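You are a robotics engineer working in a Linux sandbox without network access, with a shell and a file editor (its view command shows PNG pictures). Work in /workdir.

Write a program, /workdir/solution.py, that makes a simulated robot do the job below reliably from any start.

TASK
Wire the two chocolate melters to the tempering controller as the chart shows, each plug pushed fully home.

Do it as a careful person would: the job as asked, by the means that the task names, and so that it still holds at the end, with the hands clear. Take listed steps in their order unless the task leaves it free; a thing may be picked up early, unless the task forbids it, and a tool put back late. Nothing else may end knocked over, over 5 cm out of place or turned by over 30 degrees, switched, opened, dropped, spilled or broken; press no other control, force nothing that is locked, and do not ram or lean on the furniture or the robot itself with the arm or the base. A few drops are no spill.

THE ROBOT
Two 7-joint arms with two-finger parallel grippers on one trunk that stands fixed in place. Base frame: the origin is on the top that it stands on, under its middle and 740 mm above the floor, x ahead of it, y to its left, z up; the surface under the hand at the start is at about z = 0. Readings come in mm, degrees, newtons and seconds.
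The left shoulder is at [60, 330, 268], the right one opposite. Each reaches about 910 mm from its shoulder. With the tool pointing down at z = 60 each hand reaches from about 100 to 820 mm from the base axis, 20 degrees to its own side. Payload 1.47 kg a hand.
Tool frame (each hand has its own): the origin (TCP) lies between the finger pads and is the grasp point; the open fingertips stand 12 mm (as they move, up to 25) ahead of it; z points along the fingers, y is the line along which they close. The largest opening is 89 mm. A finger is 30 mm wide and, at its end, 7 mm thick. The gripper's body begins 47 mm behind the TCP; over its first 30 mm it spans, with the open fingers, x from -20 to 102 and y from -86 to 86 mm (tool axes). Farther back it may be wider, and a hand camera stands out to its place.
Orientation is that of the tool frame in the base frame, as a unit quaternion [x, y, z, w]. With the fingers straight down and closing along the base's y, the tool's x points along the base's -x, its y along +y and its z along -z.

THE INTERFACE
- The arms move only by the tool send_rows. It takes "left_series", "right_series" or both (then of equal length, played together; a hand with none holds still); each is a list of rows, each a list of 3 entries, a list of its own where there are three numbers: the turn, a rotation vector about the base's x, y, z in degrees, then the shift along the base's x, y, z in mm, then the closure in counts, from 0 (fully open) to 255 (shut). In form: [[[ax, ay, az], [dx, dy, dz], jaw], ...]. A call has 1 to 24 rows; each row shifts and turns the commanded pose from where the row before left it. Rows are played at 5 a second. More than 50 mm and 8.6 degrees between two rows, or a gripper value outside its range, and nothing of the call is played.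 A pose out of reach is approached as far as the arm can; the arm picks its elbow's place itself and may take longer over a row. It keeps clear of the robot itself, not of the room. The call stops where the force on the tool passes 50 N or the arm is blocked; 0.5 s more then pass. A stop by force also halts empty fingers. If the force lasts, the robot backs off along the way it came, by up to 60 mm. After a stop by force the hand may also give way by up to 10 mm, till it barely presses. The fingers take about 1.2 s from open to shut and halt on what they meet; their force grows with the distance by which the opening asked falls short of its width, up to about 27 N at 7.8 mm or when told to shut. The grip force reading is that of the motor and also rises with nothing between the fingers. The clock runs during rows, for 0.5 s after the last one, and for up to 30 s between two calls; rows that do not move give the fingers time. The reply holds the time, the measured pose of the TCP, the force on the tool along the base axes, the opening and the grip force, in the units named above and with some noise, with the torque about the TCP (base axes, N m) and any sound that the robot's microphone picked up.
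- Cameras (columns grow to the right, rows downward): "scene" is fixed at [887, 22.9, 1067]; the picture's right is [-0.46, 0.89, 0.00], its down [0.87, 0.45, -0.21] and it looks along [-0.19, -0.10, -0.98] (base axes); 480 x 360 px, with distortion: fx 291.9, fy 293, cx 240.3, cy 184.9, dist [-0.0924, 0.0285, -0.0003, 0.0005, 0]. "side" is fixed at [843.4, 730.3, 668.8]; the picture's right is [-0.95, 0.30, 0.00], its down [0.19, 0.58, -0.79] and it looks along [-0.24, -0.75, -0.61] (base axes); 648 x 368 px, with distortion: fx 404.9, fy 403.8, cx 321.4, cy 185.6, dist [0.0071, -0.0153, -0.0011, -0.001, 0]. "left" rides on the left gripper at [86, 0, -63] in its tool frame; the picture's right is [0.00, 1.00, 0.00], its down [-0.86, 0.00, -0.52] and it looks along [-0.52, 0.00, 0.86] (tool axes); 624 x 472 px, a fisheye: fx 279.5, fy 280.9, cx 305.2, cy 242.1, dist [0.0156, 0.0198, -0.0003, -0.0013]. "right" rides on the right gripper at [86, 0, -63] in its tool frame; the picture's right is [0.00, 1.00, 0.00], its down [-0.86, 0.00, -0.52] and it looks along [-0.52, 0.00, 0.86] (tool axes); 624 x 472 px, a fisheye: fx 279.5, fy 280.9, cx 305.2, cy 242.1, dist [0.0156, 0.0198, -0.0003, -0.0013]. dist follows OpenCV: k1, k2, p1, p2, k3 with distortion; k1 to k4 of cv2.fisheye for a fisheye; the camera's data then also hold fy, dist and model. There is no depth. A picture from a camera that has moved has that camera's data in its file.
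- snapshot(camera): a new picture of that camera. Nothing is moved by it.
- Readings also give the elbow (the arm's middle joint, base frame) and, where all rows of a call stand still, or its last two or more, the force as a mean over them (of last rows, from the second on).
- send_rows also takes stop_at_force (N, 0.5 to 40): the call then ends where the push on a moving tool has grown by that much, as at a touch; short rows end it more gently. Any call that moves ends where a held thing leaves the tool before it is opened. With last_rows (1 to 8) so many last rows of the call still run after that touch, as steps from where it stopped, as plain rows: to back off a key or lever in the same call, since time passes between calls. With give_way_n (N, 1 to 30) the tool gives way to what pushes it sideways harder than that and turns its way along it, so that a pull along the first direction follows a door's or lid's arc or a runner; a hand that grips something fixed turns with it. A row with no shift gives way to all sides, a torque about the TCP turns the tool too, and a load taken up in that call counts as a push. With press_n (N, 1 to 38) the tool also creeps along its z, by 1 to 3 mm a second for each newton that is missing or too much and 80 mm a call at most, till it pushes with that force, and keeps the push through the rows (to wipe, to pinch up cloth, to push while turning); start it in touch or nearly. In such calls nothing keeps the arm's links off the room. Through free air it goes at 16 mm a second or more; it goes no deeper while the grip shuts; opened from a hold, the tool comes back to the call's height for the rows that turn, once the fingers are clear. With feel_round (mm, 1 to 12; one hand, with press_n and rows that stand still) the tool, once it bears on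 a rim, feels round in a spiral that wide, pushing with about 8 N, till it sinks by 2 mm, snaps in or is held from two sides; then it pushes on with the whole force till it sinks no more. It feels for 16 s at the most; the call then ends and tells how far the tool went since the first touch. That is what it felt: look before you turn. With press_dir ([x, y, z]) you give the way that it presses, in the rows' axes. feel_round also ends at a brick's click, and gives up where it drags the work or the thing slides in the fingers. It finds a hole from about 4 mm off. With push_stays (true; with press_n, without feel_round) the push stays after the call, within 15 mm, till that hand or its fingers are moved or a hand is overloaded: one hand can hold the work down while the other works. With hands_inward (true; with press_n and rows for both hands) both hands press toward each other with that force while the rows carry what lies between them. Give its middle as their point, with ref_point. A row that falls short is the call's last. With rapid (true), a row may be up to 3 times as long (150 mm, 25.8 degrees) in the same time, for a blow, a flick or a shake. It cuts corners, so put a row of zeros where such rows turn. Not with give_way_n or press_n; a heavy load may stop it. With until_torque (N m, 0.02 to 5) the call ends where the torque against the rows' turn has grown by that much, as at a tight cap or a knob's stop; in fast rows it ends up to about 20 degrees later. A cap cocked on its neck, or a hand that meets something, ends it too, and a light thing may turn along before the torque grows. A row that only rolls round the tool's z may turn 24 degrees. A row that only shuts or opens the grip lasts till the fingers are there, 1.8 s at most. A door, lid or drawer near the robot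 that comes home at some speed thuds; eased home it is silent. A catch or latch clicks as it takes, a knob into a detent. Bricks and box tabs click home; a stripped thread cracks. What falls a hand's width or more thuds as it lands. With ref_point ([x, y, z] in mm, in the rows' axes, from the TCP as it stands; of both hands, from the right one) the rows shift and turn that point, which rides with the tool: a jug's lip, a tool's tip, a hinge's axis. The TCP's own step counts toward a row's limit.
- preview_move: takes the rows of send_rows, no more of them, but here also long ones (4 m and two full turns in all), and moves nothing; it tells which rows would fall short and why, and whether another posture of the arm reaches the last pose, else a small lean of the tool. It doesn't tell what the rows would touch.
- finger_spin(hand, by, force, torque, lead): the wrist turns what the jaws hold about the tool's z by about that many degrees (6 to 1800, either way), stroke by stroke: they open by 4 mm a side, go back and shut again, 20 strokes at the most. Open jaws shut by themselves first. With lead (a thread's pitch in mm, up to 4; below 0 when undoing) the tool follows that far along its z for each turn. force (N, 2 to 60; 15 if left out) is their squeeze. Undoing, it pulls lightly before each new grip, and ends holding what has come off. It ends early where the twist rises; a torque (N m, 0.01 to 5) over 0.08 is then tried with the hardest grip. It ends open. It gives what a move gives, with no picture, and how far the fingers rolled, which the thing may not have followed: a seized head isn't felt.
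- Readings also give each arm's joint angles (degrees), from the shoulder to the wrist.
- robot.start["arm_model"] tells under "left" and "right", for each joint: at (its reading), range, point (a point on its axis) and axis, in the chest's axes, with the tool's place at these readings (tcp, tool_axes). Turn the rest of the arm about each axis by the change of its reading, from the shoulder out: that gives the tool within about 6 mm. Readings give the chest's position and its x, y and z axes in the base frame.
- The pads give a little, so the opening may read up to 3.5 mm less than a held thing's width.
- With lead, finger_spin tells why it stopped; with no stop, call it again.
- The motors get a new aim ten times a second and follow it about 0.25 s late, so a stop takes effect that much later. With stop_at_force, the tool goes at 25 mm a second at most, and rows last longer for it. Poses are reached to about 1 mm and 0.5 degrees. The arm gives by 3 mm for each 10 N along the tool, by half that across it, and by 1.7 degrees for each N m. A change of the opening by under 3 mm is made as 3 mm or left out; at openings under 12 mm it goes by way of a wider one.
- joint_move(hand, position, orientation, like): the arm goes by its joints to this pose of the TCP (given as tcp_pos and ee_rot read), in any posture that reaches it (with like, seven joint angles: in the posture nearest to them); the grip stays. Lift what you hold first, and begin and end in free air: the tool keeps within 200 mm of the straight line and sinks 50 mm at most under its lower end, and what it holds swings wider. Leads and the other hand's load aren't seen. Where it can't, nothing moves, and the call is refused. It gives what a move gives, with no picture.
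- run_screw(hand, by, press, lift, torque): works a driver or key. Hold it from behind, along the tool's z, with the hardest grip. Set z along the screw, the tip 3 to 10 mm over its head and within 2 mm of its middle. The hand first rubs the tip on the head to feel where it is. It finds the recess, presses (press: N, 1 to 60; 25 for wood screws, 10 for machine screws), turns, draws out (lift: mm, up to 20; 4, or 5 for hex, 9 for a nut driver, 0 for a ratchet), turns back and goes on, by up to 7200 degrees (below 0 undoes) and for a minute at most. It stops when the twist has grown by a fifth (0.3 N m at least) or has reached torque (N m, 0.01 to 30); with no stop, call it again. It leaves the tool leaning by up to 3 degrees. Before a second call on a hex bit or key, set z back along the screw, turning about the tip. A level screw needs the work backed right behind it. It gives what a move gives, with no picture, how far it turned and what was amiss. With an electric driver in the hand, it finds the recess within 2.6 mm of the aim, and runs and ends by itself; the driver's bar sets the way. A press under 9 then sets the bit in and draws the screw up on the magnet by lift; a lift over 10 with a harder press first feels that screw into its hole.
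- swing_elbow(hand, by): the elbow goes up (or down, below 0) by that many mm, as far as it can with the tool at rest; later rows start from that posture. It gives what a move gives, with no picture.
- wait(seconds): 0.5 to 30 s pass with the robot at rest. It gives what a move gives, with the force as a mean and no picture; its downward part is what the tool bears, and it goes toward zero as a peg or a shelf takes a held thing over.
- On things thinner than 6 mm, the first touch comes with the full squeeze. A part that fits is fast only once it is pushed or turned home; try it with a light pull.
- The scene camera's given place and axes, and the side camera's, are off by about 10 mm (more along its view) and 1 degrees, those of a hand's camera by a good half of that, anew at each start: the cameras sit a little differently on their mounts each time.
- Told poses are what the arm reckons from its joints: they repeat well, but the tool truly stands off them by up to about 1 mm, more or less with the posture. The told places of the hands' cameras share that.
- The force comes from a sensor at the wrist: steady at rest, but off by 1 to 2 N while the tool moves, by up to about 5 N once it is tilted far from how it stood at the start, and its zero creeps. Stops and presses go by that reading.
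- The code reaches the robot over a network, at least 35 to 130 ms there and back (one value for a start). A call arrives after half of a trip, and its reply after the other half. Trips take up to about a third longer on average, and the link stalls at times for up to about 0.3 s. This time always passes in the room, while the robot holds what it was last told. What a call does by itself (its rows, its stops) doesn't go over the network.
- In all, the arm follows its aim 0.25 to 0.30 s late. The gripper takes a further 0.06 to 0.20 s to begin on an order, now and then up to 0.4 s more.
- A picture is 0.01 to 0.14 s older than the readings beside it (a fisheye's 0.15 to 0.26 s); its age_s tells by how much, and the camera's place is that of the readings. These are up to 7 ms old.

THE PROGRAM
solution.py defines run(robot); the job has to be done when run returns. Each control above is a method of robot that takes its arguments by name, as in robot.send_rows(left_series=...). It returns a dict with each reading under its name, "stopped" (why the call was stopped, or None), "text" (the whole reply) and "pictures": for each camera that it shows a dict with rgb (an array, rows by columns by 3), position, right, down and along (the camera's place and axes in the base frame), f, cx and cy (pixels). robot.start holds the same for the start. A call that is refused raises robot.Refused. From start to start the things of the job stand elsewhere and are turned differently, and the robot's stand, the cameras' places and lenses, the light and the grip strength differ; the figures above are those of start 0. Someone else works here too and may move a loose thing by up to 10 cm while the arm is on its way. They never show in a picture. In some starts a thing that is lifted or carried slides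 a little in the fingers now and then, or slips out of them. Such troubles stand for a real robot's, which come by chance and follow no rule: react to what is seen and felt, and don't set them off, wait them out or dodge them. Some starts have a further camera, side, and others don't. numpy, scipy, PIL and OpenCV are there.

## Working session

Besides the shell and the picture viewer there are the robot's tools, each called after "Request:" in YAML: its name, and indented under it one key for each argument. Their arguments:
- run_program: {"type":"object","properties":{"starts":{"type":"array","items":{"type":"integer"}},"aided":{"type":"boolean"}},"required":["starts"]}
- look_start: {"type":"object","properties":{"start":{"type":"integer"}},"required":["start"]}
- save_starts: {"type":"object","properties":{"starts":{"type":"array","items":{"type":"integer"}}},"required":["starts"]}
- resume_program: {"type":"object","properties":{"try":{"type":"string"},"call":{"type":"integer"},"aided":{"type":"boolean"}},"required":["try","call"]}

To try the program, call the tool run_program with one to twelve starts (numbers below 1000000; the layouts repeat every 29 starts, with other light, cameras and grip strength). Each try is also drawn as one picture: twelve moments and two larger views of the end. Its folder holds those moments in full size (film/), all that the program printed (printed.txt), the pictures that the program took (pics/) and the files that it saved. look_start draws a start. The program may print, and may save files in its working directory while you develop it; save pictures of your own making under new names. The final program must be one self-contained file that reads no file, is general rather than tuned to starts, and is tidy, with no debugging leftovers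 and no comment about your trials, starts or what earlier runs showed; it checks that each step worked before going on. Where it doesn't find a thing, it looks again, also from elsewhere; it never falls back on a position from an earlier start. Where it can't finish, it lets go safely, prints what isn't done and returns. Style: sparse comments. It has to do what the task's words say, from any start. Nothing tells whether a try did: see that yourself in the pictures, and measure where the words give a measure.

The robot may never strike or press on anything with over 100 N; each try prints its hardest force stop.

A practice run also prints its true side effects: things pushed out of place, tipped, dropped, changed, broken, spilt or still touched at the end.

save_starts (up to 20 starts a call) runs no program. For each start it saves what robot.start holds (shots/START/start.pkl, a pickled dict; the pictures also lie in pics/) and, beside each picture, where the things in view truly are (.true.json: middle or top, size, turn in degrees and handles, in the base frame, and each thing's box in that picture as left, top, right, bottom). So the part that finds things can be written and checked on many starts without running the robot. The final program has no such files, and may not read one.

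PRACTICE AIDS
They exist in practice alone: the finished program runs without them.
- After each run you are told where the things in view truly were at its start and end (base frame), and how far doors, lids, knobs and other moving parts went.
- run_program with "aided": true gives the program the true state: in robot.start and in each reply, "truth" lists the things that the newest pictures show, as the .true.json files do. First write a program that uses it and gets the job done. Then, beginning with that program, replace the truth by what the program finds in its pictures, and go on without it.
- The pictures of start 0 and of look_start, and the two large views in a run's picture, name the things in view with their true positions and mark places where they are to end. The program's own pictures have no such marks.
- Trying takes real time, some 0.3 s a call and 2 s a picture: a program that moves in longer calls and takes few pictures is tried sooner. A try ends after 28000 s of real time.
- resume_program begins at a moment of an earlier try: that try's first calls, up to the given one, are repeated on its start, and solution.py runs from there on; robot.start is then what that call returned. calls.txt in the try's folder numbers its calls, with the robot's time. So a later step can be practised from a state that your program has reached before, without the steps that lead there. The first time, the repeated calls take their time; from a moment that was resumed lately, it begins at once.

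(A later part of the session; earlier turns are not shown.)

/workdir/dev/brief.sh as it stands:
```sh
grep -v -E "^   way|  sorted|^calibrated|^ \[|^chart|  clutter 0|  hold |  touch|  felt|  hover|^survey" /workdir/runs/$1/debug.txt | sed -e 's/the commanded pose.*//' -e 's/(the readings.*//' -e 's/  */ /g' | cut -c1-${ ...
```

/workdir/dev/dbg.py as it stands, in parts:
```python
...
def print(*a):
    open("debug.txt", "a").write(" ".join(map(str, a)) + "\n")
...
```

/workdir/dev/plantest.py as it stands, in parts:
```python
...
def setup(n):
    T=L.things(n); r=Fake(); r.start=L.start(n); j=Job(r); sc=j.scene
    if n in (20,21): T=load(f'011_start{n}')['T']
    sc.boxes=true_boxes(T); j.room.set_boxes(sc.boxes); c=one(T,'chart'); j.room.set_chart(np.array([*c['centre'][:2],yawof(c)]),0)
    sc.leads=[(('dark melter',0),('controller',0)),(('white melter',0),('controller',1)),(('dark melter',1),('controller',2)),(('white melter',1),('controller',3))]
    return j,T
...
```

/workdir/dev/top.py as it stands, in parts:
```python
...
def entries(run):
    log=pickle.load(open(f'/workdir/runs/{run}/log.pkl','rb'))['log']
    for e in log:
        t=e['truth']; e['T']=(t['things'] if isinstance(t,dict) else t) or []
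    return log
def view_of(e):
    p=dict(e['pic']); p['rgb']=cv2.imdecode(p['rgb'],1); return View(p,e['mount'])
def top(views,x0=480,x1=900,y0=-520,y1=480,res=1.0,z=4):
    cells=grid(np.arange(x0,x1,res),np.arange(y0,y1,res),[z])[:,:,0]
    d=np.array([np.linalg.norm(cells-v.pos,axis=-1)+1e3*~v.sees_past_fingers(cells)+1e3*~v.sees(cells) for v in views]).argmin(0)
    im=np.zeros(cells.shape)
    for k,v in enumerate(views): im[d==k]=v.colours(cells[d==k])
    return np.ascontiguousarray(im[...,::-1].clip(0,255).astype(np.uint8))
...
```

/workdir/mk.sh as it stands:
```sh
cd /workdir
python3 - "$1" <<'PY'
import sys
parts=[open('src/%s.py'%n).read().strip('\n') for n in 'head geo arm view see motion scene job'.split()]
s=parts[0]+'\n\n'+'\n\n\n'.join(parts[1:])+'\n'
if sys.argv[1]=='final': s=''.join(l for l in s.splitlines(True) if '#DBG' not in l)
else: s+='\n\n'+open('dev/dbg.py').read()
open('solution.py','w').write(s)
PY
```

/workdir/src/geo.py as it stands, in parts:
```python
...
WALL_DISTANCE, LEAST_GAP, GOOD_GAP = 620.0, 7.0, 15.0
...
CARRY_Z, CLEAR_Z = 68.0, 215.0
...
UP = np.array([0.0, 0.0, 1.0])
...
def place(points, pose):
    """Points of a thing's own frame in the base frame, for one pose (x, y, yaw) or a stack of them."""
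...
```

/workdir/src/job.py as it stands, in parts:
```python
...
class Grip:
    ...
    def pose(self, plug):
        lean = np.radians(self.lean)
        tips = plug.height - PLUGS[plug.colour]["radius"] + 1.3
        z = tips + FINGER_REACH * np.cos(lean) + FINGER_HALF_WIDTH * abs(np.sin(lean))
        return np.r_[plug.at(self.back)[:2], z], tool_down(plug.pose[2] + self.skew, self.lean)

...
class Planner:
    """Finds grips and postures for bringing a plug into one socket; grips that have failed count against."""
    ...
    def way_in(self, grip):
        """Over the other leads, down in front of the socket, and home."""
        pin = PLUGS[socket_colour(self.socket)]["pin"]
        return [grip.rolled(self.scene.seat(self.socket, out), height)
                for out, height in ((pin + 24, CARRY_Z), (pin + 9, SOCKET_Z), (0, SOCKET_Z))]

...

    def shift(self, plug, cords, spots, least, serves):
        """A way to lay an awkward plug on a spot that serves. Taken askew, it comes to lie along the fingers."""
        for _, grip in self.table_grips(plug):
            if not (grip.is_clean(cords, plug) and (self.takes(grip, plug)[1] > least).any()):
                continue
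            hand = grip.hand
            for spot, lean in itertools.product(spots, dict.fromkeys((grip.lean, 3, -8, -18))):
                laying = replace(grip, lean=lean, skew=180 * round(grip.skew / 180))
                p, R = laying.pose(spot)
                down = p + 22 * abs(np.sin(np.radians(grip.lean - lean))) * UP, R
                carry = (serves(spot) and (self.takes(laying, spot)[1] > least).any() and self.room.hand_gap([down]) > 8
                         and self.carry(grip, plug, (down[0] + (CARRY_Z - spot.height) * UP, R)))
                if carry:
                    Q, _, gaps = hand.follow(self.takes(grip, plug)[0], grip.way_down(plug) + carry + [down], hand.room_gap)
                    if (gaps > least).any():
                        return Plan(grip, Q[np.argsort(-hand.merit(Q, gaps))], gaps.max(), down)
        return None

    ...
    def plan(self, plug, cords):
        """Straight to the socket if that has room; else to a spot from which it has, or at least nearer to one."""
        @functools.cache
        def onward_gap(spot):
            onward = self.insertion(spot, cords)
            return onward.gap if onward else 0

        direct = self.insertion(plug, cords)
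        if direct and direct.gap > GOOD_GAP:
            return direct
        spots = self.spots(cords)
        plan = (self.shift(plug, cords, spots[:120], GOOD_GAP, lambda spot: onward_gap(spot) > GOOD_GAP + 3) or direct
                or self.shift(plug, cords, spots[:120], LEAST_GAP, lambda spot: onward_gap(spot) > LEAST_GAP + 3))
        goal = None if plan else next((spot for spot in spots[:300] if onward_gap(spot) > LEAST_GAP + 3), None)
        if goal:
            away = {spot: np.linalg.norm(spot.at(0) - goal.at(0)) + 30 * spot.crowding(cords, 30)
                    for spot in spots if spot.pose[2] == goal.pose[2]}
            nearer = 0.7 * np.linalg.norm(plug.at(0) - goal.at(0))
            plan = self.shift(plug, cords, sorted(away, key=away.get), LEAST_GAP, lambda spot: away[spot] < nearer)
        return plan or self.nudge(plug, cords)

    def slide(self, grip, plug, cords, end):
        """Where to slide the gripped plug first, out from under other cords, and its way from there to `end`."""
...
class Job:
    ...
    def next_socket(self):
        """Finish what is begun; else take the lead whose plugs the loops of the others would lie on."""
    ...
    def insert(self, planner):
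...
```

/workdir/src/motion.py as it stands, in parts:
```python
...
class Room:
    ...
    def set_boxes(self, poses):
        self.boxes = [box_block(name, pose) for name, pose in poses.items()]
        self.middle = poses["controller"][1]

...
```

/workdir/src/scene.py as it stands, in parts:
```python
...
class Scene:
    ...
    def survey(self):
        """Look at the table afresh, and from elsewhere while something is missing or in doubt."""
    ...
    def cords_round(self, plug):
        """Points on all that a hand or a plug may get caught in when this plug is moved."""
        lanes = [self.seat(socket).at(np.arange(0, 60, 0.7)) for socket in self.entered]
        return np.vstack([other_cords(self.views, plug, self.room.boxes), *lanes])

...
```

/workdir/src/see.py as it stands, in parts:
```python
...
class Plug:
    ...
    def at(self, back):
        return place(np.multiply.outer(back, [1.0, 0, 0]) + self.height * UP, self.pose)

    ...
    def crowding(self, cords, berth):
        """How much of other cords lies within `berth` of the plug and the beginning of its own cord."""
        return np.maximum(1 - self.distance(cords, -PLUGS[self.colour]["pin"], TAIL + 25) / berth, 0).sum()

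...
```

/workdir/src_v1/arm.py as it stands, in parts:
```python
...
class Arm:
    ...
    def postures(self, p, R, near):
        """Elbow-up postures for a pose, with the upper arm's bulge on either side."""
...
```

```bash
cd /workdir; python3 - <<'E'
s=open('src/job.py').read()
s=s.replace('''            nearer = 0.7 * np.linalg.norm(plug.at(0) - goal.at(0))
            plan = self.shift(plug, cords, sorted(away, key=away.get), LEAST_GAP, lambda spot: away[spot] < nearer)
''','''            nearer = [spot for spot in sorted(away, key=away.get) if away[spot] < 0.7 * np.linalg.norm(plug.at(0) - goal.at(0))]
            plan = self.shift(plug, cords, nearer, GOOD_GAP) or self.shift(plug, cords, nearer, LEAST_GAP)
''')
s=s.replace("def shift(self, plug, cords, spots, least, serves):","def shift(self, plug, cords, spots, least, serves=bool):")
open('src/job.py','w').write(s)
E
sed -i 's/^CAP = .*/CAP = 2200/' dev/dbg.py
bash mk.sh dev; export OMP_NUM_THREADS=1 OPENBLAS_NUM_THREADS=1
cat > tmp/smoke.py <<'E'
import sys; sys.path.insert(0,'/workdir/dev')
__name__='x'
exec(open('/workdir/dev/top.py').read()); exec(open('/workdir/dev/plantest.py').read())
run=sys.argv[1]; n=int(run.split('start')[1])%29
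log=entries(run); j,T=setup(n); sc=j.scene
import pickle
# group the log into surveys (pairs of left/right)
for k in range(12,len(log)-1):
    a,b=log[k],log[k+1]
    if a['side']=='left' and b['side']=='right' and b['call']-a['call']<8 and a['entered']==b['entered']:
        sc.boxes=a['boxes']; j.room.set_boxes(sc.boxes); sc.begun=set(a['entered'])
        sc.table_views=lambda: iter([[(None,view_of(a)),(None,view_of(b))]])
        t0=time.time(); sc.survey()
        s=j.next_socket(); j.socket=s
        if s is None or s in sc.entered: print(a['call'],s,'entered'); sc.home=set(sc.entered); s=j.next_socket()
        if s is None: continue
        plug=sc.plugs[s]; cords=sc.cords_round(plug); pl=Planner(sc,s,[]); plan=pl.plan(plug,cords); g=plan.grip
        j.link.state=dict(j.link.state); j.link.state[g.hand.side+'_joint angles']=np.degrees(plan.postures[0])
        end=None if plan.goal=='aside' else pl.way_in(g)[0] if plan.goal=='socket' else (plan.goal[0]+(CARRY_Z-plug.height)*UP,plan.goal[1])
        slid,way=pl.slide(g,plug,cords,end)
        print(a['call'],s,plug.pose.round(),'crowd %.1f %.1f'%(plug.crowding(cords,45),plug.crowding(cords,14)),g.hand.side,g.back,g.lean,g.skew,g.roll,'gap %d'%plan.gap,plan.goal if isinstance(plan.goal,str) else plan.goal[0].round(),'slide',place(slid.at(0)-plug.at(0),[0,0,-plug.pose[2]])[:2].round(),len(way),'%.0fs'%(time.time()-t0),flush=True)
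E
cd tmp; (timeout 500 python3 smoke.py 015_start38 > s1.txt 2>&1 &); timeout 500 python3 smoke.py 015_start34 > s0.txt 2>&1; sleep 20; cat s0.txt s1.txt; rm -f debug.txt
```

```text
survey call 0 views 2 home 0 entered 0 real 6 cpu 7
    d0 [ 503. -416.  -28.] | c0 [ 576. -284.  -29.] | w0 [ 575. -102.   32.] | c1 [ 653. -230.   31.] | d1 [595. -15.  10.] | c2 [577. 132.  20.] | w1 [649. 361. -34.] | c3 [567. 235. -20.]
58 ('dark melter', 1) [595. -15.  10.] crowd 1.7 0.0 right 14 -8 0 0.0 gap 22 [ 578. -192.   31.] slide [0. 0.] 2 10s
survey call 0 views 2 home 0 entered 0 real 16 cpu 17
    d0 [ 503. -416.  -28.] | c0 [ 575. -285.  -28.] | w0 [ 575. -103.   32.] | c1 [ 653. -231.   32.] | d1 [ 568. -201.   38.] | c2 [570. 149. -22.] | w1 [653. 362. -56.] | c3 [589. 213. -65.]
82 ('dark melter', 1) [ 568. -201.   38.] crowd 0.0 0.0 right 23 10 0 0 gap 27 socket slide [0. 0.] 2 8s
survey call 0 views 2 home 0 entered 1 real 24 cpu 24
    d0 [ 503. -416.  -29.] | c0 [ 575. -285.  -28.] | w0 [ 575. -101.   28.] | c1 [ 653. -231.   31.] | c2 [572. 155. -32.] | w1 [653. 362. -58.] | c3 [590. 210. -72.]
139 ('dark melter', 1) entered
139 ('controller', 2) [572. 155. -32.] crowd 51.9 6.5 left 14 3 0 0.0 gap 53 [600.  68.  27.] slide [ 30. -30.] 2 36s
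survey call 0 views 2 home 1 entered 1 real 61 cpu 60
    d0 [ 503. -416.  -29.] | c0 [ 576. -285.  -28.] | w0 [ 575. -102.   31.] | c1 [ 653. -231.   32.] | c2 [588.  50.  -3.] | w1 [658. 355. -76.] | c3 [593. 115. -60.]
167 ('controller', 2) [588.  50.  -3.] crowd 57.2 11.7 right 14 -8 0 0.0 gap 17 [615.   3.  34.] slide [ -0. -30.] 2 15s
survey call 0 views 2 home 1 entered 1 real 76 cpu 74
    d0 [ 503. -416.  -28.] | c0 [ 576. -284.  -30.] | w0 [ 575. -103.   31.] | c1 [ 655. -233.   31.] | c2 [ 566. -170.  -32.] | w1 [663. 160. -87.] | c3 [ 598.  -37. -106.]
192 ('controller', 2) [ 566. -170.  -32.] crowd 105.0 10.5 right 4 3 0 0.0 gap 20 [605.   2.  32.] slide [-30.  30.] 2 16s
survey call 0 views 2 home 1 entered 2 real 91 cpu 89
    d0 [ 503. -416.  -28.] | c0 [ 575. -284.  -28.] | w0 [ 575. -103.   32.] | c1 [ 655. -233.   31.] | w1 [662. 158. -74.] | c3 [599.  -9.  42.]
248 ('controller', 2) entered
248 ('white melter', 1) [662. 158. -74.] crowd 1.0 0.0 left 23 3 0 0 gap 45 socket slide [0. 0.] 2 8s
survey call 0 views 2 home 2 entered 3 real 99 cpu 97
    d0 [ 503. -416.  -28.] | c0 [ 575. -285.  -29.] | w0 [ 575. -102.   31.] | c1 [ 655. -234.   34.] | c3 [560. -19. 143.]
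306 ('white melter', 1) entered
306 ('controller', 3) [560. -19. 143.] crowd 103.9 39.5 right -3 -30 0 0.0 gap 88 aside slide [-30.  30.] 0 10s
survey call 0 views 2 home 3 entered 3 real 109 cpu 107
    d0 [ 503. -416.  -29.] | c0 [ 576. -284.  -29.] | w0 [ 575. -102.   30.] | c1 [ 655. -233.   31.] | c3 [572. -52.  34.]
331 ('controller', 3) [572. -52.  34.] crowd 104.0 31.1 right 23 3 0 18 gap 22 socket slide [-15. -15.] 2 9s
survey call 0 views 2 home 3 entered 4 real 115 cpu 112
    d0 [ 503. -416.  -28.] | c0 [ 575. -285.  -28.] | w0 [ 575. -102.   30.] | c1 [ 655. -233.   33.]
391 ('controller', 3) entered
391 ('white melter', 0) [ 575. -102.   30.] crowd 90.9 21.9 right 23 3 0 30 gap 15 socket slide [-15.  15.] 2 6s
survey call 0 views 2 home 4 entered 4 real 123 cpu 120
    d0 [ 503. -416.  -28.] | c0 [ 576. -284.  -30.] | w0 [607.  28.  11.] | c1 [ 660. -210.   44.]
418 ('white melter', 0) [607.  28.  11.] crowd 285.1 109.2 right 26 3 0 0.0 gap 9 aside slide [  0. -30.] 0 9s
survey call 0 views 2 home 4 entered 1 real 139 cpu 136
    d0 [ 503. -416.  -27.] | c0 [ 575. -285.  -28.] | w0 [666. 137. -41.] | c1 [ 658. -208.   39.] | c2 [676. -28.  44.] | w1 [568. 259. -89.] | c3 [585. 143.  66.]
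446 ('white melter', 0) [666. 137. -41.] crowd 20.4 0.0 left 23 3 0 0 gap 47 socket slide [0. 0.] 2 14s
survey call 0 views 2 home 4 entered 1 real 149 cpu 145
    d0 [ 576. -284.  -31.] | c0 None | w0 None | c1 None | c2 [696.  36.  34.] | w1 [623. 253.  30.] | c3 [871. 150. 170.]
458 ('controller', 2) [696.  36.  34.] crowd 30.6 0.2 right 14 -45 40 0.0 gap 32 [626. -86.  41.] slide [0. 0.] 2 78s
survey call 0 views 2 home 4 entered 1 real 228 cpu 224
    d0 [ 503. -416.  -29.] | c0 [ 576. -285.  -28.] | w0 None | c1 None | c2 [ 724.    9. -156.] | w1 [626. 288.  31.] | c3 [668. 241.  34.]
480 ('controller', 2) [ 724.    9. -156.] crowd 39.7 17.2 right 26 18 0 0.0 gap 79 [634. -77.  38.] slide [ 0. 30.] 2 66s
survey call 0 views 2 home 4 entered 1 real 293 cpu 288
    d0 [ 576. -285.  -29.] | c0 None | w0 None | c1 None | c2 [696.  36.  31.] | w1 [633. 246.  51.] | c3 [675. 199.  55.]
492 ('controller', 2) [696.  36.  31.] crowd 27.7 0.0 right 14 30 180 0.0 gap 56 [623. -54.  42.] slide [0. 0.] 2 24s
survey call 0 views 2 home 4 entered 1 real 318 cpu 313
    d0 [ 503. -416.  -28.] | c0 [ 576. -285.  -30.] | w0 None | c1 None | c2 [ 713.    3. -154.] | w1 [639. 298.  57.] | c3 [689. 265.  57.]
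512 ('controller', 2) [ 713.    3. -154.] crowd 19.3 5.2 right 14 18 0 0.0 gap 74 [626. -86.  38.] slide [-0. 30.] 2 70s
survey call 0 views 2 home 4 entered 1 real 388 cpu 382
    d0 [ 576. -285.  -30.] | c0 None | w0 None | c1 None | c2 [645. 261.  70.] | w1 [694. 226.  68.] | c3 [696.  37.  30.]
524 ('controller', 2) [645. 261.  70.] crowd 75.2 6.6 left -3 30 0 0.0 gap 66 [566.  59.  37.] slide [-45. -15.] 2 17s
survey call 0 views 2 home 4 entered 1 real 404 cpu 398
    d0 [ 503. -416.  -28.] | c0 [ 576. -285.  -30.] | w0 None | c1 None | c2 [656. 323.  64.] | w1 [711. 304.  66.] | c3 [ 724.    6. -162.]
544 ('controller', 2) [656. 323.  64.] crowd 31.4 1.5 left 14 18 0 0.0 gap 76 [583.  61.  33.] slide [0. 0.] 2 16s
survey call 0 views 2 home 4 entered 1 real 419 cpu 414
    d0 None | c0 None | w0 None | c1 None | c2 [648. 284.  58.] | w1 [ 729.  312. -112.] | c3 [696.  36.  33.]
556 ('controller', 2) [648. 284.  58.] crowd 62.8 11.9 left 29 3 0 18 gap 45 socket slide [-30.  45.] 2 11s
survey call 0 views 2 home 4 entered 1 real 432 cpu 426
    d0 [ 503. -416.  -27.] | c0 [ 575. -285.  -28.] | w0 None | c1 None | c2 [657. 323.  64.] | w1 [ 748.  343. -147.] | c3 [710. 304.  57.]
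576 ('controller', 2) [657. 323.  64.] crowd 32.3 1.5 left 14 18 0 0.0 gap 75 [583.  61.  33.] slide [0. 0.] 2 19s
survey call 0 views 2 home 4 entered 1 real 449 cpu 443
    d0 None | c0 None | w0 None | c1 None | c2 [722.  -3.  25.] | w1 [ 728.  309. -102.] | c3 [704. 260.  56.]
588 ('controller', 2) [722.  -3.  25.] crowd 69.2 24.3 right 4 30 180 0.0 gap 57 [636. -72.  42.] slide [-15.  15.] 2 36s
survey call 0 views 2 home 4 entered 1 real 484 cpu 478
    d0 None | c0 None | w0 None | c1 None | c2 None | w1 None | c3 [702. -45.   3.]
599 ('controller', 3) [702. -45.   3.] crowd 119.6 29.3 right 14 -8 0 0.0 gap 9 aside slide [-60.  15.] 0 11s
survey call 0 views 2 home 0 entered 0 real 6 cpu 7
    d0 [ 595. -284.    9.] | c0 [ 574. -135.    8.] | w0 [548.  56.  22.] | c1 [605. -83.  23.] | d1 [617.  99.  -6.] | c2 [630. 248.  -4.] | w1 [645. 340. -12.] | c3 [614. 192. -11.]
56 ('dark melter', 1) [617.  99.  -6.] crowd 100.0 23.6 right 14 -8 0 0.0 gap 50 aside slide [ 0. 30.] 0 11s
survey call 0 views 2 home 0 entered 1 real 17 cpu 17
    d0 [ 598. -285.   49.] | w0 [548.  57.  21.] | c1 [605. -83.  23.] | d1 [617.  99.  -3.] | c2 [630. 248.  -4.] | w1 [645. 340. -13.] | c3 [614. 192. -12.]
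99 ('controller', 0) entered
99 ('dark melter', 0) [ 598. -285.   49.] crowd 0.0 0.0 right 23 3 0 0 gap 31 socket slide [0. 0.] 2 8s
survey call 0 views 2 home 1 entered 2 real 24 cpu 23
    w0 [548.  56.  22.] | c1 [605. -83.  22.] | d1 [618.  99.  -3.] | c2 [630. 248.  -4.] | w1 [645. 340. -11.] | c3 [615. 193. -12.]
144 ('dark melter', 0) entered
144 ('dark melter', 1) [618.  99.  -3.] crowd 103.5 19.2 right 14 -8 0 0.0 gap 50 aside slide [-0. 30.] 0 8s
survey call 0 views 2 home 2 entered 3 real 31 cpu 31
    w0 [548.  55.  22.] | c1 [605. -83.  23.] | d1 [618.  99.  -4.] | c2 [630. 248.  -4.] | w1 [645. 342. -20.]
194 ('controller', 3) entered
194 ('white melter', 1) [645. 342. -20.] crowd 0.0 0.0 left 23 3 0 0 gap 22 socket slide [0. 0.] 2 6s
survey call 0 views 2 home 3 entered 4 real 35 cpu 35
    w0 [547.  56.  20.] | c1 [605. -83.  22.] | d1 [617.  99.  -4.] | c2 [630. 249.  -5.]
240 ('white melter', 1) entered
240 ('dark melter', 1) [617.  99.  -4.] crowd 102.9 24.3 left 14 -8 0 0.0 gap 7 aside slide [ 0. 30.] 0 6s
survey call 0 views 2 home 4 entered 4 real 42 cpu 41
    w0 [547.  63.  19.] | c1 [605. -83.  23.] | d1 [ 588. -140.   27.] | c2 [642. 252. -74.]
265 ('white melter', 0) [547.  63.  19.] crowd 0.2 0.0 right 23 10 0 30 gap 44 socket slide [0. 0.] 2 5s
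survey call 0 views 2 home 4 entered 5 real 45 cpu 45
    c1 [610. -77.  68.] | d1 [ 590. -139.   37.] | c2 [642. 251. -70.]
336 ('white melter', 0) entered
336 ('controller', 1) [610. -77.  68.] crowd 51.4 0.0 right 23 3 0 0 gap 44 socket slide [0. 0.] 2 4s
survey call 0 views 2 home 5 entered 6 real 49 cpu 48
    d1 None | c2 None
389 ('controller', 1) entered
survey call 0 views 2 home 6 entered 6 real 52 cpu 52
    d1 [569. -85. 144.] | c2 [644. 253. -69.]
428 ('dark melter', 1) [569. -85. 144.] crowd 27.8 0.2 right 14 -45 0 0.0 gap 72 [595. -88.  43.] slide [0. 0.] 2 7s
survey call 0 views 2 home 6 entered 6 real 62 cpu 61
    d1 [550. -45. -32.] | c2 [ 638.  235. -104.]
442 ('dark melter', 1) [550. -45. -32.] crowd 247.5 29.6 right 14 18 0 0.0 gap 67 [ 583. -189.   30.] slide [ 30. -45.] 2 9s
survey call 0 views 2 home 4 entered 4 real 72 cpu 71
    d0 [ 668.  -24. -147.] | c1 [ 586.   94. -163.] | d1 None | c2 None
465 ('white melter', 0) entered
465 ('controller', 1) [ 586.   94. -163.] crowd 32.4 0.0 left -3 -18 0 0.0 gap 16 [579. 261.  35.] slide [0. 0.] 2 12s
survey call 0 views 2 home 4 entered 3 real 83 cpu 82
    d0 [ 656.  -71. -159.] | c0 None | c1 None | d1 None | c2 None
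Traceback (most recent call last):
  File "/workdir/tmp/smoke.py", line 17, in <module>
    plug=sc.plugs[s]; cords=sc.cords_round(plug); pl=Planner(sc,s,[]); plan=pl.plan(plug,cords); g=plan.grip
                                                                                                   ^^^^^^^^^
AttributeError: 'NoneType' object has no attribute 'grip'
```

Request:
run_program:
  starts: [1016,1017,1019,1020,1021,1024,1026,1031]
  aided: true

```text
start 1016: the program ran to its end; ended at 922 s after 548 calls; force stops 0; side effects: none; picture: runs/020_start1016/film.png
truly, at the start (base frame, mm): red heater lead middle [720.0, -134.0, 4.0]; red plug middle [591.0, -185.0, 8.0], turned 79.0 degrees; red plug middle [623.0, -38.0, 7.0], turned 78.0 degrees; yellow probe lead middle [813.0, 311.0, 0.0]; yellow plug middle [731.0, 199.0, 6.0], turned 112.0 degrees; yellow plug middle [676.0, 336.0, 6.0], turned 112.0 degrees; red heater lead middle [672.0, -391.0, 3.0]; red plug middle [541.0, -435.0, 8.0], turned 75.0 degrees; red plug middle [579.0, -290.0, 8.0], turned 75.0 degrees; yellow probe lead middle [677.0, -80.0, 2.0]; yellow plug middle [539.0, -89.0, 6.0], turned 62.0 degrees; yellow plug middle [610.0, 43.0, 6.0], turned 62.0 degrees; wiring chart middle [245.0, 34.0, 190.0], turned 88.0 degrees; cream melter middle [434.0, 203.0, 65.0], turned 91.0 degrees; brown melter middle [420.0, -260.0, 65.0], turned 90.0 degrees; tempering controller middle [411.0, -23.0, 52.0], turned 89.0 degrees
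truly, at the end (base frame, mm): red heater lead middle [617.0, 37.0, 20.0]; red plug middle [492.0, -53.0, 44.0], turned 89.0 degrees; red plug middle [528.0, 139.0, 45.0], turned 89.0 degrees; yellow probe lead middle [623.0, 111.0, 22.0]; yellow plug middle [493.0, 50.0, 45.0], turned 88.0 degrees; yellow plug middle [525.0, 192.0, 45.0], turned 91.0 degrees; red heater lead middle [615.0, -171.0, 21.0]; red plug middle [514.0, -248.0, 44.0], turned 88.0 degrees; red plug middle [490.0, -106.0, 45.0], turned 88.0 degrees; yellow probe lead middle [612.0, -97.0, 19.0]; yellow plug middle [512.0, -196.0, 45.0], turned 90.0 degrees; yellow plug middle [491.0, -2.0, 45.0], turned 88.0 degrees; cream melter middle [433.0, 203.0, 65.0], turned 90.0 degrees; brown melter middle [420.0, -260.0, 65.0], turned 90.0 degrees; tempering controller middle [408.0, -25.0, 52.0], turned 88.0 degrees; wiring chart middle [245.0, 34.0, 190.0], turned 88.0 degrees
END home 8 tries 9 failed 0 real 2366

start 1017: the program ran to its end; ended at 1700 s after 916 calls; force stops 3, the hardest at 50 N; side effects: none; picture: runs/020_start1017/film.png
truly, at the start (base frame, mm): red heater lead middle [795.0, -51.0, 3.0]; red plug middle [732.0, -172.0, 8.0], turned 121.0 degrees; red plug middle [656.0, -41.0, 8.0], turned 117.0 degrees; yellow probe lead middle [794.0, 221.0, 3.0]; yellow plug middle [655.0, 207.0, 6.0], turned 70.0 degrees; yellow plug middle [722.0, 339.0, 6.0], turned 62.0 degrees; red heater lead middle [749.0, -230.0, 3.0]; red plug middle [632.0, -301.0, 8.0], turned 88.0 degrees; red plug middle [638.0, -151.0, 8.0], turned 89.0 degrees; yellow probe lead middle [744.0, 91.0, 2.0]; yellow plug middle [630.0, 10.0, 6.0], turned 94.0 degrees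; yellow plug middle [623.0, 160.0, 6.0], turned 91.0 degrees; wiring chart middle [274.0, -125.0, 190.0], turned 88.0 degrees; brown melter middle [485.0, -268.0, 65.0], turned 100.0 degrees; tempering controller middle [480.0, -25.0, 52.0], turned 90.0 degrees; cream melter middle [475.0, 225.0, 65.0], turned 85.0 degrees
truly, at the end (base frame, mm): red heater lead middle [664.0, 29.0, 19.0]; red plug middle [564.0, -52.0, 44.0], turned 88.0 degrees; red plug middle [561.0, 149.0, 44.0], turned 83.0 degrees; yellow probe lead middle [677.0, 119.0, 21.0]; yellow plug middle [562.0, 52.0, 45.0], turned 90.0 degrees; yellow plug middle [565.0, 201.0, 45.0], turned 84.0 degrees; red heater lead middle [681.0, -165.0, 20.0]; red plug middle [574.0, -244.0, 45.0], turned 99.0 degrees; red plug middle [563.0, -103.0, 44.0], turned 91.0 degrees; yellow probe lead middle [665.0, -67.0, 23.0]; yellow plug middle [563.0, -193.0, 45.0], turned 99.0 degrees; yellow plug middle [561.0, 1.0, 45.0], turned 90.0 degrees; brown melter middle [482.0, -271.0, 65.0], turned 99.0 degrees; cream melter middle [474.0, 223.0, 65.0], turned 84.0 degrees; tempering controller middle [479.0, -25.0, 52.0], turned 90.0 degrees; wiring chart middle [274.0, -125.0, 190.0], turned 88.0 degrees
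END home 8 tries 18 failed 6 real 4379

start 1019: the program ran to its end; ended at 1908 s after 1077 calls; force stops 4, the hardest at 60 N; side effects: none; picture: runs/020_start1019/film.png
truly, at the start (base frame, mm): red heater lead middle [699.0, -61.0, 4.0]; red plug middle [561.0, -84.0, 8.0], turned 69.0 degrees; red plug middle [625.0, 52.0, 7.0], turned 66.0 degrees; yellow probe lead middle [692.0, 215.0, 3.0]; yellow plug middle [553.0, 194.0, 6.0], turned 66.0 degrees; yellow plug middle [615.0, 331.0, 6.0], turned 65.0 degrees; red heater lead middle [744.0, -170.0, 4.0]; red plug middle [675.0, -290.0, 8.0], turned 118.0 degrees; red plug middle [609.0, -156.0, 8.0], turned 120.0 degrees; yellow probe lead middle [736.0, 228.0, 2.0]; yellow plug middle [645.0, 121.0, 6.0], turned 105.0 degrees; yellow plug middle [604.0, 266.0, 6.0], turned 105.0 degrees; wiring chart middle [238.0, 118.0, 190.0], turned 90.0 degrees; brown melter middle [431.0, -174.0, 65.0], turned 96.0 degrees; cream melter middle [420.0, 310.0, 65.0], turned 90.0 degrees; tempering controller middle [430.0, 75.0, 52.0], turned 90.0 degrees
truly, at the end (base frame, mm): red heater lead middle [618.0, 141.0, 21.0]; red plug middle [508.0, 42.0, 45.0], turned 88.0 degrees; red plug middle [513.0, 246.0, 44.0], turned 88.0 degrees; yellow probe lead middle [609.0, 186.0, 20.0]; yellow plug middle [509.0, 146.0, 45.0], turned 87.0 degrees; yellow plug middle [511.0, 298.0, 45.0], turned 90.0 degrees; red heater lead middle [626.0, -69.0, 21.0]; red plug middle [523.0, -148.0, 45.0], turned 97.0 degrees; red plug middle [504.0, -10.0, 44.0], turned 88.0 degrees; yellow probe lead middle [614.0, 15.0, 16.0]; yellow plug middle [514.0, -97.0, 45.0], turned 98.0 degrees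; yellow plug middle [507.0, 94.0, 45.0], turned 88.0 degrees; brown melter middle [431.0, -173.0, 65.0], turned 98.0 degrees; cream melter middle [419.0, 310.0, 65.0], turned 90.0 degrees; tempering controller middle [423.0, 72.0, 52.0], turned 87.0 degrees; wiring chart middle [238.0, 118.0, 190.0], turned 90.0 degrees
END home 8 tries 20 failed 7 real 4964

start 1020: the program ran to its end; ended at 1537 s after 786 calls; force stops 0; side effects: none; picture: runs/020_start1020/film.png
truly, at the start (base frame, mm): red heater lead middle [725.0, -99.0, 3.0]; red plug middle [665.0, -223.0, 8.0], turned 121.0 degrees; red plug middle [587.0, -95.0, 8.0], turned 121.0 degrees; yellow probe lead middle [721.0, 233.0, 3.0]; yellow plug middle [578.0, 231.0, 6.0], turned 70.0 degrees; yellow plug middle [660.0, 354.0, 6.0], turned 57.0 degrees; red heater lead middle [651.0, -413.0, 3.0]; red plug middle [514.0, -422.0, 8.0], turned 61.0 degrees; red plug middle [587.0, -291.0, 8.0], turned 61.0 degrees; yellow probe lead middle [710.0, 90.0, 3.0]; yellow plug middle [607.0, -14.0, 6.0], turned 102.0 degrees; yellow plug middle [588.0, 136.0, 6.0], turned 109.0 degrees; wiring chart middle [231.0, 13.0, 190.0], turned 93.0 degrees; brown melter middle [431.0, -280.0, 65.0], turned 99.0 degrees; tempering controller middle [449.0, -37.0, 52.0], turned 95.0 degrees; cream melter middle [438.0, 206.0, 65.0], turned 94.0 degrees
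truly, at the end (base frame, mm): red heater lead middle [637.0, 34.0, 21.0]; red plug middle [531.0, -58.0, 45.0], turned 93.0 degrees; red plug middle [533.0, 147.0, 45.0], turned 95.0 degrees; yellow probe lead middle [636.0, 95.0, 16.0]; yellow plug middle [534.0, 34.0, 10.0], turned 76.0 degrees; yellow plug middle [528.0, 198.0, 45.0], turned 93.0 degrees; red heater lead middle [633.0, -225.0, 12.0]; red plug middle [537.0, -382.0, 8.0], turned 130.0 degrees; red plug middle [535.0, -110.0, 45.0], turned 93.0 degrees; yellow probe lead middle [607.0, -66.0, 26.0]; yellow plug middle [512.0, -202.0, 45.0], turned 99.0 degrees; yellow plug middle [524.0, -6.0, 45.0], turned 95.0 degrees; cream melter middle [436.0, 205.0, 65.0], turned 93.0 degrees; brown melter middle [431.0, -280.0, 65.0], turned 99.0 degrees; tempering controller middle [444.0, -38.0, 52.0], turned 94.0 degrees
END home 6 tries 29 failed 14 real 4138

start 1021: the program ran to its end; ended at 1267 s after 695 calls; force stops 0; side effects: none; picture: runs/020_start1021/film.png
truly, at the start (base frame, mm): red heater lead middle [764.0, -129.0, 3.0]; red plug middle [649.0, -203.0, 8.0], turned 90.0 degrees; red plug middle [650.0, -53.0, 8.0], turned 90.0 degrees; yellow probe lead middle [679.0, 337.0, 2.0]; yellow plug middle [577.0, 243.0, 6.0], turned 100.0 degrees; yellow plug middle [551.0, 390.0, 6.0], turned 100.0 degrees; red heater lead middle [648.0, -423.0, 3.0]; red plug middle [513.0, -444.0, 8.0], turned 66.0 degrees; red plug middle [574.0, -308.0, 8.0], turned 66.0 degrees; yellow probe lead middle [680.0, 24.0, 2.0]; yellow plug middle [552.0, -45.0, 6.0], turned 82.0 degrees; yellow plug middle [573.0, 103.0, 6.0], turned 82.0 degrees; brown melter middle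 [444.0, -250.0, 65.0], turned 88.0 degrees; wiring chart middle [252.0, -18.0, 190.0], turned 91.0 degrees; tempering controller middle [436.0, -19.0, 52.0], turned 90.0 degrees; cream melter middle [433.0, 217.0, 65.0], turned 83.0 degrees
truly, at the end (base frame, mm): red heater lead middle [619.0, 13.0, 22.0]; red plug middle [516.0, -52.0, 45.0], turned 86.0 degrees; red plug middle [516.0, 139.0, 45.0], turned 82.0 degrees; yellow probe lead middle [634.0, 112.0, 21.0]; yellow plug middle [518.0, 53.0, 45.0], turned 88.0 degrees; yellow plug middle [521.0, 191.0, 45.0], turned 82.0 degrees; red heater lead middle [639.0, -168.0, 23.0]; red plug middle [539.0, -242.0, 45.0], turned 88.0 degrees; red plug middle [514.0, -103.0, 45.0], turned 88.0 degrees; yellow probe lead middle [625.0, -58.0, 19.0]; yellow plug middle [539.0, -189.0, 45.0], turned 88.0 degrees; yellow plug middle [516.0, 1.0, 45.0], turned 88.0 degrees; brown melter middle [444.0, -250.0, 65.0], turned 88.0 degrees; cream melter middle [431.0, 216.0, 65.0], turned 82.0 degrees; tempering controller middle [433.0, -22.0, 52.0], turned 88.0 degrees
END home 8 tries 11 failed 1 real 3268

start 1024: the program ran to its end; ended at 1011 s after 605 calls; force stops 0; side effects: none; picture: runs/020_start1024/film.png
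truly, at the start (base frame, mm): red heater lead middle [700.0, 25.0, 3.0]; red plug middle [618.0, -77.0, 8.0], turned 112.0 degrees; red plug middle [561.0, 62.0, 8.0], turned 112.0 degrees; yellow probe lead middle [757.0, 240.0, 3.0]; yellow plug middle [626.0, 190.0, 6.0], turned 78.0 degrees; yellow plug middle [657.0, 337.0, 6.0], turned 78.0 degrees; red heater lead middle [713.0, -190.0, 3.0]; red plug middle [609.0, -280.0, 8.0], turned 98.0 degrees; red plug middle [588.0, -132.0, 8.0], turned 98.0 degrees; yellow probe lead middle [752.0, 163.0, 2.0]; yellow plug middle [629.0, 98.0, 6.0], turned 85.0 degrees; yellow plug middle [642.0, 247.0, 6.0], turned 85.0 degrees; wiring chart middle [243.0, 88.0, 190.0], turned 90.0 degrees; brown melter middle [441.0, -163.0, 65.0], turned 95.0 degrees; tempering controller middle [434.0, 80.0, 52.0], turned 93.0 degrees; cream melter middle [417.0, 316.0, 65.0], turned 89.0 degrees
truly, at the end (base frame, mm): red heater lead middle [618.0, 142.0, 22.0]; red plug middle [517.0, 56.0, 44.0], turned 93.0 degrees; red plug middle [508.0, 248.0, 45.0], turned 87.0 degrees; yellow probe lead middle [619.0, 210.0, 19.0]; yellow plug middle [510.0, 160.0, 45.0], turned 92.0 degrees; yellow plug middle [508.0, 300.0, 45.0], turned 88.0 degrees; red heater lead middle [638.0, -61.0, 22.0]; red plug middle [534.0, -145.0, 45.0], turned 94.0 degrees; red plug middle [519.0, 4.0, 45.0], turned 93.0 degrees; yellow probe lead middle [604.0, 48.0, 25.0]; yellow plug middle [527.0, -93.0, 45.0], turned 95.0 degrees; yellow plug middle [512.0, 108.0, 45.0], turned 93.0 degrees; brown melter middle [440.0, -164.0, 65.0], turned 94.0 degrees; cream melter middle [416.0, 315.0, 65.0], turned 88.0 degrees; tempering controller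 middle [431.0, 79.0, 52.0], turned 92.0 degrees
END home 8 tries 11 failed 0 real 2801

start 1026: the program ran to its end; ended at 1639 s after 897 calls; force stops 0; side effects: none; picture: runs/020_start1026/film.png
truly, at the start (base frame, mm): red heater lead middle [703.0, -164.0, 3.0]; red plug middle [567.0, -180.0, 8.0], turned 63.0 degrees; red plug middle [634.0, -46.0, 8.0], turned 63.0 degrees; yellow probe lead middle [726.0, 327.0, 3.0]; yellow plug middle [679.0, 196.0, 6.0], turned 128.0 degrees; yellow plug middle [587.0, 315.0, 6.0], turned 128.0 degrees; red heater lead middle [797.0, -376.0, 2.0]; red plug middle [660.0, -370.0, 8.0], turned 55.0 degrees; red plug middle [747.0, -248.0, 8.0], turned 55.0 degrees; yellow probe lead middle [708.0, 167.0, 2.0]; yellow plug middle [609.0, 69.0, 6.0], turned 102.0 degrees; yellow plug middle [578.0, 216.0, 6.0], turned 102.0 degrees; wiring chart middle [234.0, 46.0, 190.0], turned 92.0 degrees; cream melter middle [445.0, 201.0, 65.0], turned 92.0 degrees; brown melter middle [420.0, -260.0, 65.0], turned 90.0 degrees; tempering controller middle [445.0, -32.0, 52.0], turned 95.0 degrees
truly, at the end (base frame, mm): red heater lead middle [628.0, 10.0, 21.0]; red plug middle [528.0, -56.0, 44.0], turned 91.0 degrees; red plug middle [542.0, 139.0, 45.0], turned 90.0 degrees; yellow probe lead middle [638.0, 105.0, 20.0]; yellow plug middle [519.0, 48.0, 45.0], turned 93.0 degrees; yellow plug middle [537.0, 192.0, 45.0], turned 92.0 degrees; red heater lead middle [634.0, -180.0, 21.0]; red plug middle [514.0, -249.0, 45.0], turned 89.0 degrees; red plug middle [531.0, -107.0, 44.0], turned 93.0 degrees; yellow probe lead middle [607.0, -61.0, 24.0]; yellow plug middle [510.0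, -197.0, 45.0], turned 90.0 degrees; yellow plug middle [522.0, -4.0, 45.0], turned 94.0 degrees; cream melter middle [445.0, 201.0, 65.0], turned 92.0 degrees; brown melter middle [418.0, -261.0, 65.0], turned 90.0 degrees; tempering controller middle [442.0, -34.0, 52.0], turned 93.0 degrees; wiring chart middle [234.0, 46.0, 190.0], turned 92.0 degrees
END home 8 tries 17 failed 7 real 4462

start 1031: the program ran to its end; ended at 1159 s after 693 calls; force stops 4, the hardest at 72 N; side effects: none; picture: runs/020_start1031/film.png
truly, at the start (base frame, mm): red heater lead middle [695.0, 32.0, 4.0]; red plug middle [604.0, -71.0, 8.0], turned 105.0 degrees; red plug middle [564.0, 74.0, 8.0], turned 105.0 degrees; yellow probe lead middle [760.0, 315.0, 2.0]; yellow plug middle [692.0, 193.0, 6.0], turned 118.0 degrees; yellow plug middle [621.0, 325.0, 6.0], turned 118.0 degrees; red heater lead middle [750.0, -181.0, 3.0]; red plug middle [681.0, -299.0, 8.0], turned 116.0 degrees; red plug middle [614.0, -165.0, 8.0], turned 116.0 degrees; yellow probe lead middle [751.0, 83.0, 2.0]; yellow plug middle [656.0, -18.0, 6.0], turned 104.0 degrees; yellow plug middle [619.0, 127.0, 6.0], turned 104.0 degrees; wiring chart middle [235.0, -92.0, 190.0], turned 91.0 degrees; cream melter middle [434.0, 229.0, 65.0], turned 83.0 degrees; tempering controller middle [430.0, -25.0, 52.0], turned 90.0 degrees; brown melter middle [450.0, -257.0, 65.0], turned 84.0 degrees
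truly, at the end (base frame, mm): red heater lead middle [610.0, 13.0, 31.0]; red plug middle [513.0, -52.0, 44.0], turned 87.0 degrees; red plug middle [516.0, 149.0, 45.0], turned -99.0 degrees; yellow probe lead middle [632.0, 122.0, 27.0]; yellow plug middle [512.0, 52.0, 45.0], turned 89.0 degrees; yellow plug middle [522.0, 202.0, 45.0], turned 82.0 degrees; red heater lead middle [639.0, -178.0, 21.0]; red plug middle [545.0, -258.0, 44.0], turned 82.0 degrees; red plug middle [512.0, -104.0, 45.0], turned 89.0 degrees; yellow probe lead middle [632.0, -90.0, 28.0]; yellow plug middle [549.0, -206.0, 45.0], turned 83.0 degrees; yellow plug middle [511.0, 0.0, 45.0], turned 89.0 degrees; brown melter middle [449.0, -258.0, 65.0], turned 83.0 degrees; cream melter middle [433.0, 227.0, 65.0], turned 81.0 degrees; tempering controller middle [428.0, -25.0, 52.0], turned 89.0 degrees; wiring chart middle [236.0, -92.0, 190.0], turned 92.0 degrees
END home 8 tries 14 failed 3 real 3170
```

```bash
cd /workdir; ls runs/020_start1020; bash dev/brief.sh 020_start1020 200
```

```text
calls.txt
debug.txt
film
film.png
log.pkl
pics
printed.txt
solution.py
trace.txt
 d0 [ 504. -415. -28.] | c0 [ 577. -284. -29.] | w0 [ 577. -102. 31.] | c1 [ 654. -230. 33.] | d1 [596. -16. 12.] | c2 [578. 132. 20.] | w1 [649. 361. -33.] | c3 [567. 235. -20.]
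== ('dark melter', 1) 86.50
 grip right 14 -8 0 0.0 gap 24 meets 0 [596. -16. 12.] [ 580. -192. 31.] cpu 23
 slide [0. 0.] 0.00 0.00 2
 d0 [ 505. -416. -28.] | c0 [ 577. -285. -27.] | w0 [ 577. -102. 30.] | c1 [ 655. -230. 31.] | d1 [ 566. -201. 38.] | c2 [571. 149. -22.] | w1 [653. 362. -55.] | c3 [590. 214. -65.]
== ('dark melter', 1) 141.80
 grip right 23 10 0 0 gap 29 meets 0 [ 566. -201. 38.] socket cpu 31
 slide [0. 0.] 0.00 0.00 2
 pushed True 20.65 -2.58 [20.3 3.8 -0.1] [-10.8 2.5 30.5]
 d0 [ 504. -415. -28.] | c0 [ 576. -284. -29.] | w0 [ 576. -101. 30.] | c1 [ 654. -229. 30.] | c2 [573. 155. -33.] | w1 [654. 362. -59.] | c3 [591. 209. -74.]
== ('controller', 2) 237.80
 grip left 4 18 0 0.0 gap 64 meets 1 [573. 155. -32.] [562. 40. 30.] cpu 50
 slide [ -0. -15.] 4.87 0.00 2
 d0 [ 504. -416. -28.] | c0 [ 576. -285. -28.] | w0 [ 576. -102. 30.] | c1 [ 654. -230. 32.] | c2 [555. 40. 34.] | w1 [656. 361. -68.] | c3 [564. 153. -69.]
== ('controller', 2) 305.30
 grip left 23 3 0 18 gap 40 meets 0 [554. 40. 34.] socket cpu 59
 slide [-0. 15.] 11.63 0.00 2
 pushed True 26.21 -4.31 [25.9 4.7 -3.4] [-10.3 0.6 32.7]
 box moved controller [449.6 -37.6 4.9] [447.8 -36.4 5.8]
 d0 [ 505. -416. -29.] | c0 [ 577. -285. -29.] | w0 [ 577. -102. 31.] | c1 [ 655. -230. 31.] | w1 [661. 318. -87.] | c3 [547. 77. -95.] BADerr [ 3. 3. 7. 17.]
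== ('controller', 3) 407.60
controller, socket 4: the yellow plug cannot be reached
 d0 [ 504. -416. -28.] | c0 [ 577. -284. -30.] | w0 [ 576. -102. 32.] | c1 [ 654. -230. 31.] | w1 [661. 318. -86.] | c3 [547. 77. -95.] BADerr [ 3. 3. 7. 17.]
== ('controller', 3) 428.90
controller, socket 4: the yellow plug cannot be reached
 d0 [ 504. -416. -28.] | c0 [ 577. -285. -29.] | w0 [ 576. -102. 30.] | c1 [ 655. -230. 31.] | w1 [660. 317. -86.] | c3 [547. 77. -96.] BADerr [ 3. 3. 7. 18.]
== ('white melter', 1) 449.30
 grip left 23 3 0 0 gap 45 meets 0 [660. 317. -86.] socket cpu 88
 slide [0. 0.] 0.00 0.00 2
 pushed True 17.22 -1.34 [17.1 2.2 0.5] [-9.3 -2. 29.7]
 d0 [ 504. -416. -29.] | c0 [ 576. -285. -28.] | w0 [ 576. -102. 30.] | c1 [ 654. -230. 31.] | c3 [548. 77. -94.] BADerr [ 3. 3. 6. 16.]
== ('controller', 3) 543.20
controller, socket 4: the yellow plug cannot be reached
 d0 [ 504. -416. -27.] | c0 [ 576. -285. -28.] | w0 [ 577. -102. 32.] | c1 [ 654. -230. 31.] | c3 [548. 77. -93.] BADerr [ 3. 3. 6. 15.]
== ('white melter', 0) 564.80
 grip right 4 3 0 0.0 gap 21 meets 0 [ 577. -102. 32.] [595. 79. 38.] cpu 124
 slide [0. 0.] 0.00 0.00 2
 d0 [ 504. -416. -28.] | c0 [ 577. -285. -29.] | w0 [570. 95. 44.] | c1 [ 649. -226. 92.] | c3 [549. 77. -57.] BADerr [-0. 1. 3. 7.]
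== ('white melter', 0) 632.40
 grip left 23 10 0 0 gap 47 meets 0 [569. 96. 45.] socket cpu 131
 slide [0. 0.] 0.23 0.23 2
 pushed True 25.19 -9.44 [25.1 2.1 3.9] [-14.3 -1.3 32.4]
 box moved white melter [437.3 206.1 4.8] [435.8 204.1 3.7]
 d0 [ 505. -416. -28.] | c0 [ 577. -285. -28.] | c1 [ 649. -226. 91.] | c3 [547. 78. -57.] BADerr [ 1. -0. 3. 7.]
== ('controller', 1) 736.30
 grip right 23 3 0 0 gap 21 meets 0 [ 650. -227. 91.] socket cpu 139
 slide [0. 0.] 0.00 0.00 2
 pushed True 17.26 -1.49 [17.5 -1.5 1.5] [-9.7 -0.5 34.2]
 box moved controller [447.8 -36.4 5.8] [446.8 -37.6 4.9]
 d0 [ 505. -416. -29.] | c0 [ 577. -285. -28.] | c3 [548. 78. -61.] BADerr [ 0. 0. 3. 11.]
== ('controller', 0) 834.40
 grip right 23 3 0 0 gap 30 meets 0 [ 577. -285. -28.] socket cpu 147
 slide [0. 0.] 0.00 0.00 2
 pushed True 12.58 -2.38 [12.8 -2. -0.5] [-6.2 4. 29.1]
 box moved controller [446.8 -37.6 4.9] [445.5 -38.5 4. ]
 d0 [ 529. -391. 40.] | c3 [547. 78. -61.] BADerr [ 1. 1. 3. 11.]
== ('dark melter', 0) 928.40
dark melter, socket 1: the red plug cannot be reached
 d0 [ 529. -391. 40.] | c3 [547. 78. -61.] BADerr [ 1. 1. 3. 11.]
== ('dark melter', 0) 941.90
dark melter, socket 1: the red plug cannot be reached
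 d0 [ 529. -391. 40.] | c3 [547. 78. -61.] BADerr [ 1. 0. 3. 11.]
== ('dark melter', 0) 955.90
dark melter, socket 1: the red plug cannot be reached
 d0 [ 529. -391. 40.] | c3 [547. 78. -61.] BADerr [ 1. 1. 3. 11.]
== ('dark melter', 0) 969.40
dark melter, socket 1: the red plug cannot be reached
 d0 [ 529. -391. 40.] | c3 [547. 78. -61.] BADerr [ 1. 1. 3. 11.]
== ('dark melter', 0) 983.30
dark melter, socket 1: the red plug cannot be reached
 d0 [ 529. -391. 40.] | c3 [547. 78. -61.] BADerr [ 1. 1. 3. 11.]
== ('dark melter', 0) 996.80
dark melter, socket 1: the red plug cannot be reached
 d0 [ 529. -391. 40.] | c3 [547. 78. -61.] BADerr [ 1. 1. 3. 11.]
== ('controller', 3) 1010.50
 grip left 14 3 40 0.0 gap 50 meets 0 [546. 78. -51.] [569. 48. 27.] cpu 218
 slide [0. 0.] 0.00 0.00 2
 d0 [ 529. -391. 41.] | c3 [552. 54. -35.] BADerr [ 1. 1. 3. 10.]
== ('controller', 3) 1058.50
 grip left 23 3 0 0 gap 29 meets 0 [551. 54. -23.] socket cpu 224
 slide [0. 0.] 0.00 0.00 2
 pushed False 28.54 -6.20 [28.3 4.4 4.2] [-15.7 -0.3 33.1]
 boot 7 0.00
 boot 2 0.00
 boot -3 0.00
 boot -8 0.00
controller, socket 4: the plug's boot was not found
 d0 [ 529. -391. 41.] | c3 [525. 45. -33.] BADerr [ 1. 2. 4. 11.]
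== ('controller', 3) 1166.70
 grip left 14 3 20 0.0 gap 57 meets 0 [524. 44. -16.] aside cpu 293
 slide [0. 0.] 0.00 0.00 0
 d0 [ 529. -391. 40.] | c3 [523. 41. -25.] BADerr [1. 2. 4. 8.]
== ('controller', 3) 1232.60
 grip left 26 3 0 0.0 gap 61 meets 0 [523. 40. -9.] aside cpu 361
 slide [0. 0.] 0.00 0.00 0
 d0 [ 529. -391. 40.] | c3 [523. 40. -26.] BADerr [2. 3. 4. 8.]
== ('controller', 3) 1294.70
 grip left 26 3 0 0.0 gap 62 meets 0 [523. 41. -11.] aside cpu 431
 slide [0. 0.] 0.00 0.00 0
 d0 [ 529. -391. 40.] | c3 [523. 41. -27.] BADerr [2. 3. 4. 9.]
== ('controller', 3) 1359.30
 grip left 14 3 20 0.0 gap 57 meets 0 [523. 41. -12.] aside cpu 503
 slide [0. 0.] 0.00 0.00 0
 d0 [ 529. -391. 40.] | c3 [522. 36. -18.]
== ('controller', 3) 1425.10
 grip left 26 3 0 0.0 gap 61 meets 0 [521. 36. -6.] aside cpu 558
 slide [0. 0.] 0.00 0.00 0
 d0 [ 529. -391. 41.] | c3 [522. 35. -19.]
== ('dark melter', 0) 1489.10
dark melter, socket 1: the red plug cannot be reached
 d0 [ 529. -391. 41.] | c3 [522. 35. -18.]
== ('dark melter', 0) 1501.10
dark melter, socket 1: the red plug cannot be reached
 d0 [ 529. -391. 41.] | c3 [522. 35. -19.]
== ('dark melter', 0) 1513.00
dark melter, socket 1: the red plug cannot be reached
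 d0 [ 529. -391. 40.] | c3 [522. 35. -18.]
== ('dark melter', 0) 1525.10
dark melter, socket 1: the red plug cannot be reached
 d0 [ 529. -391. 40.] | c3 [522. 35. -18.]
Not done: no plug is home in socket 1 of the dark melter.
Not done: no plug is home in socket 4 of the controller.
END home 6 tries 29 failed 14 calls 786 t 1536.9 real 4138
```

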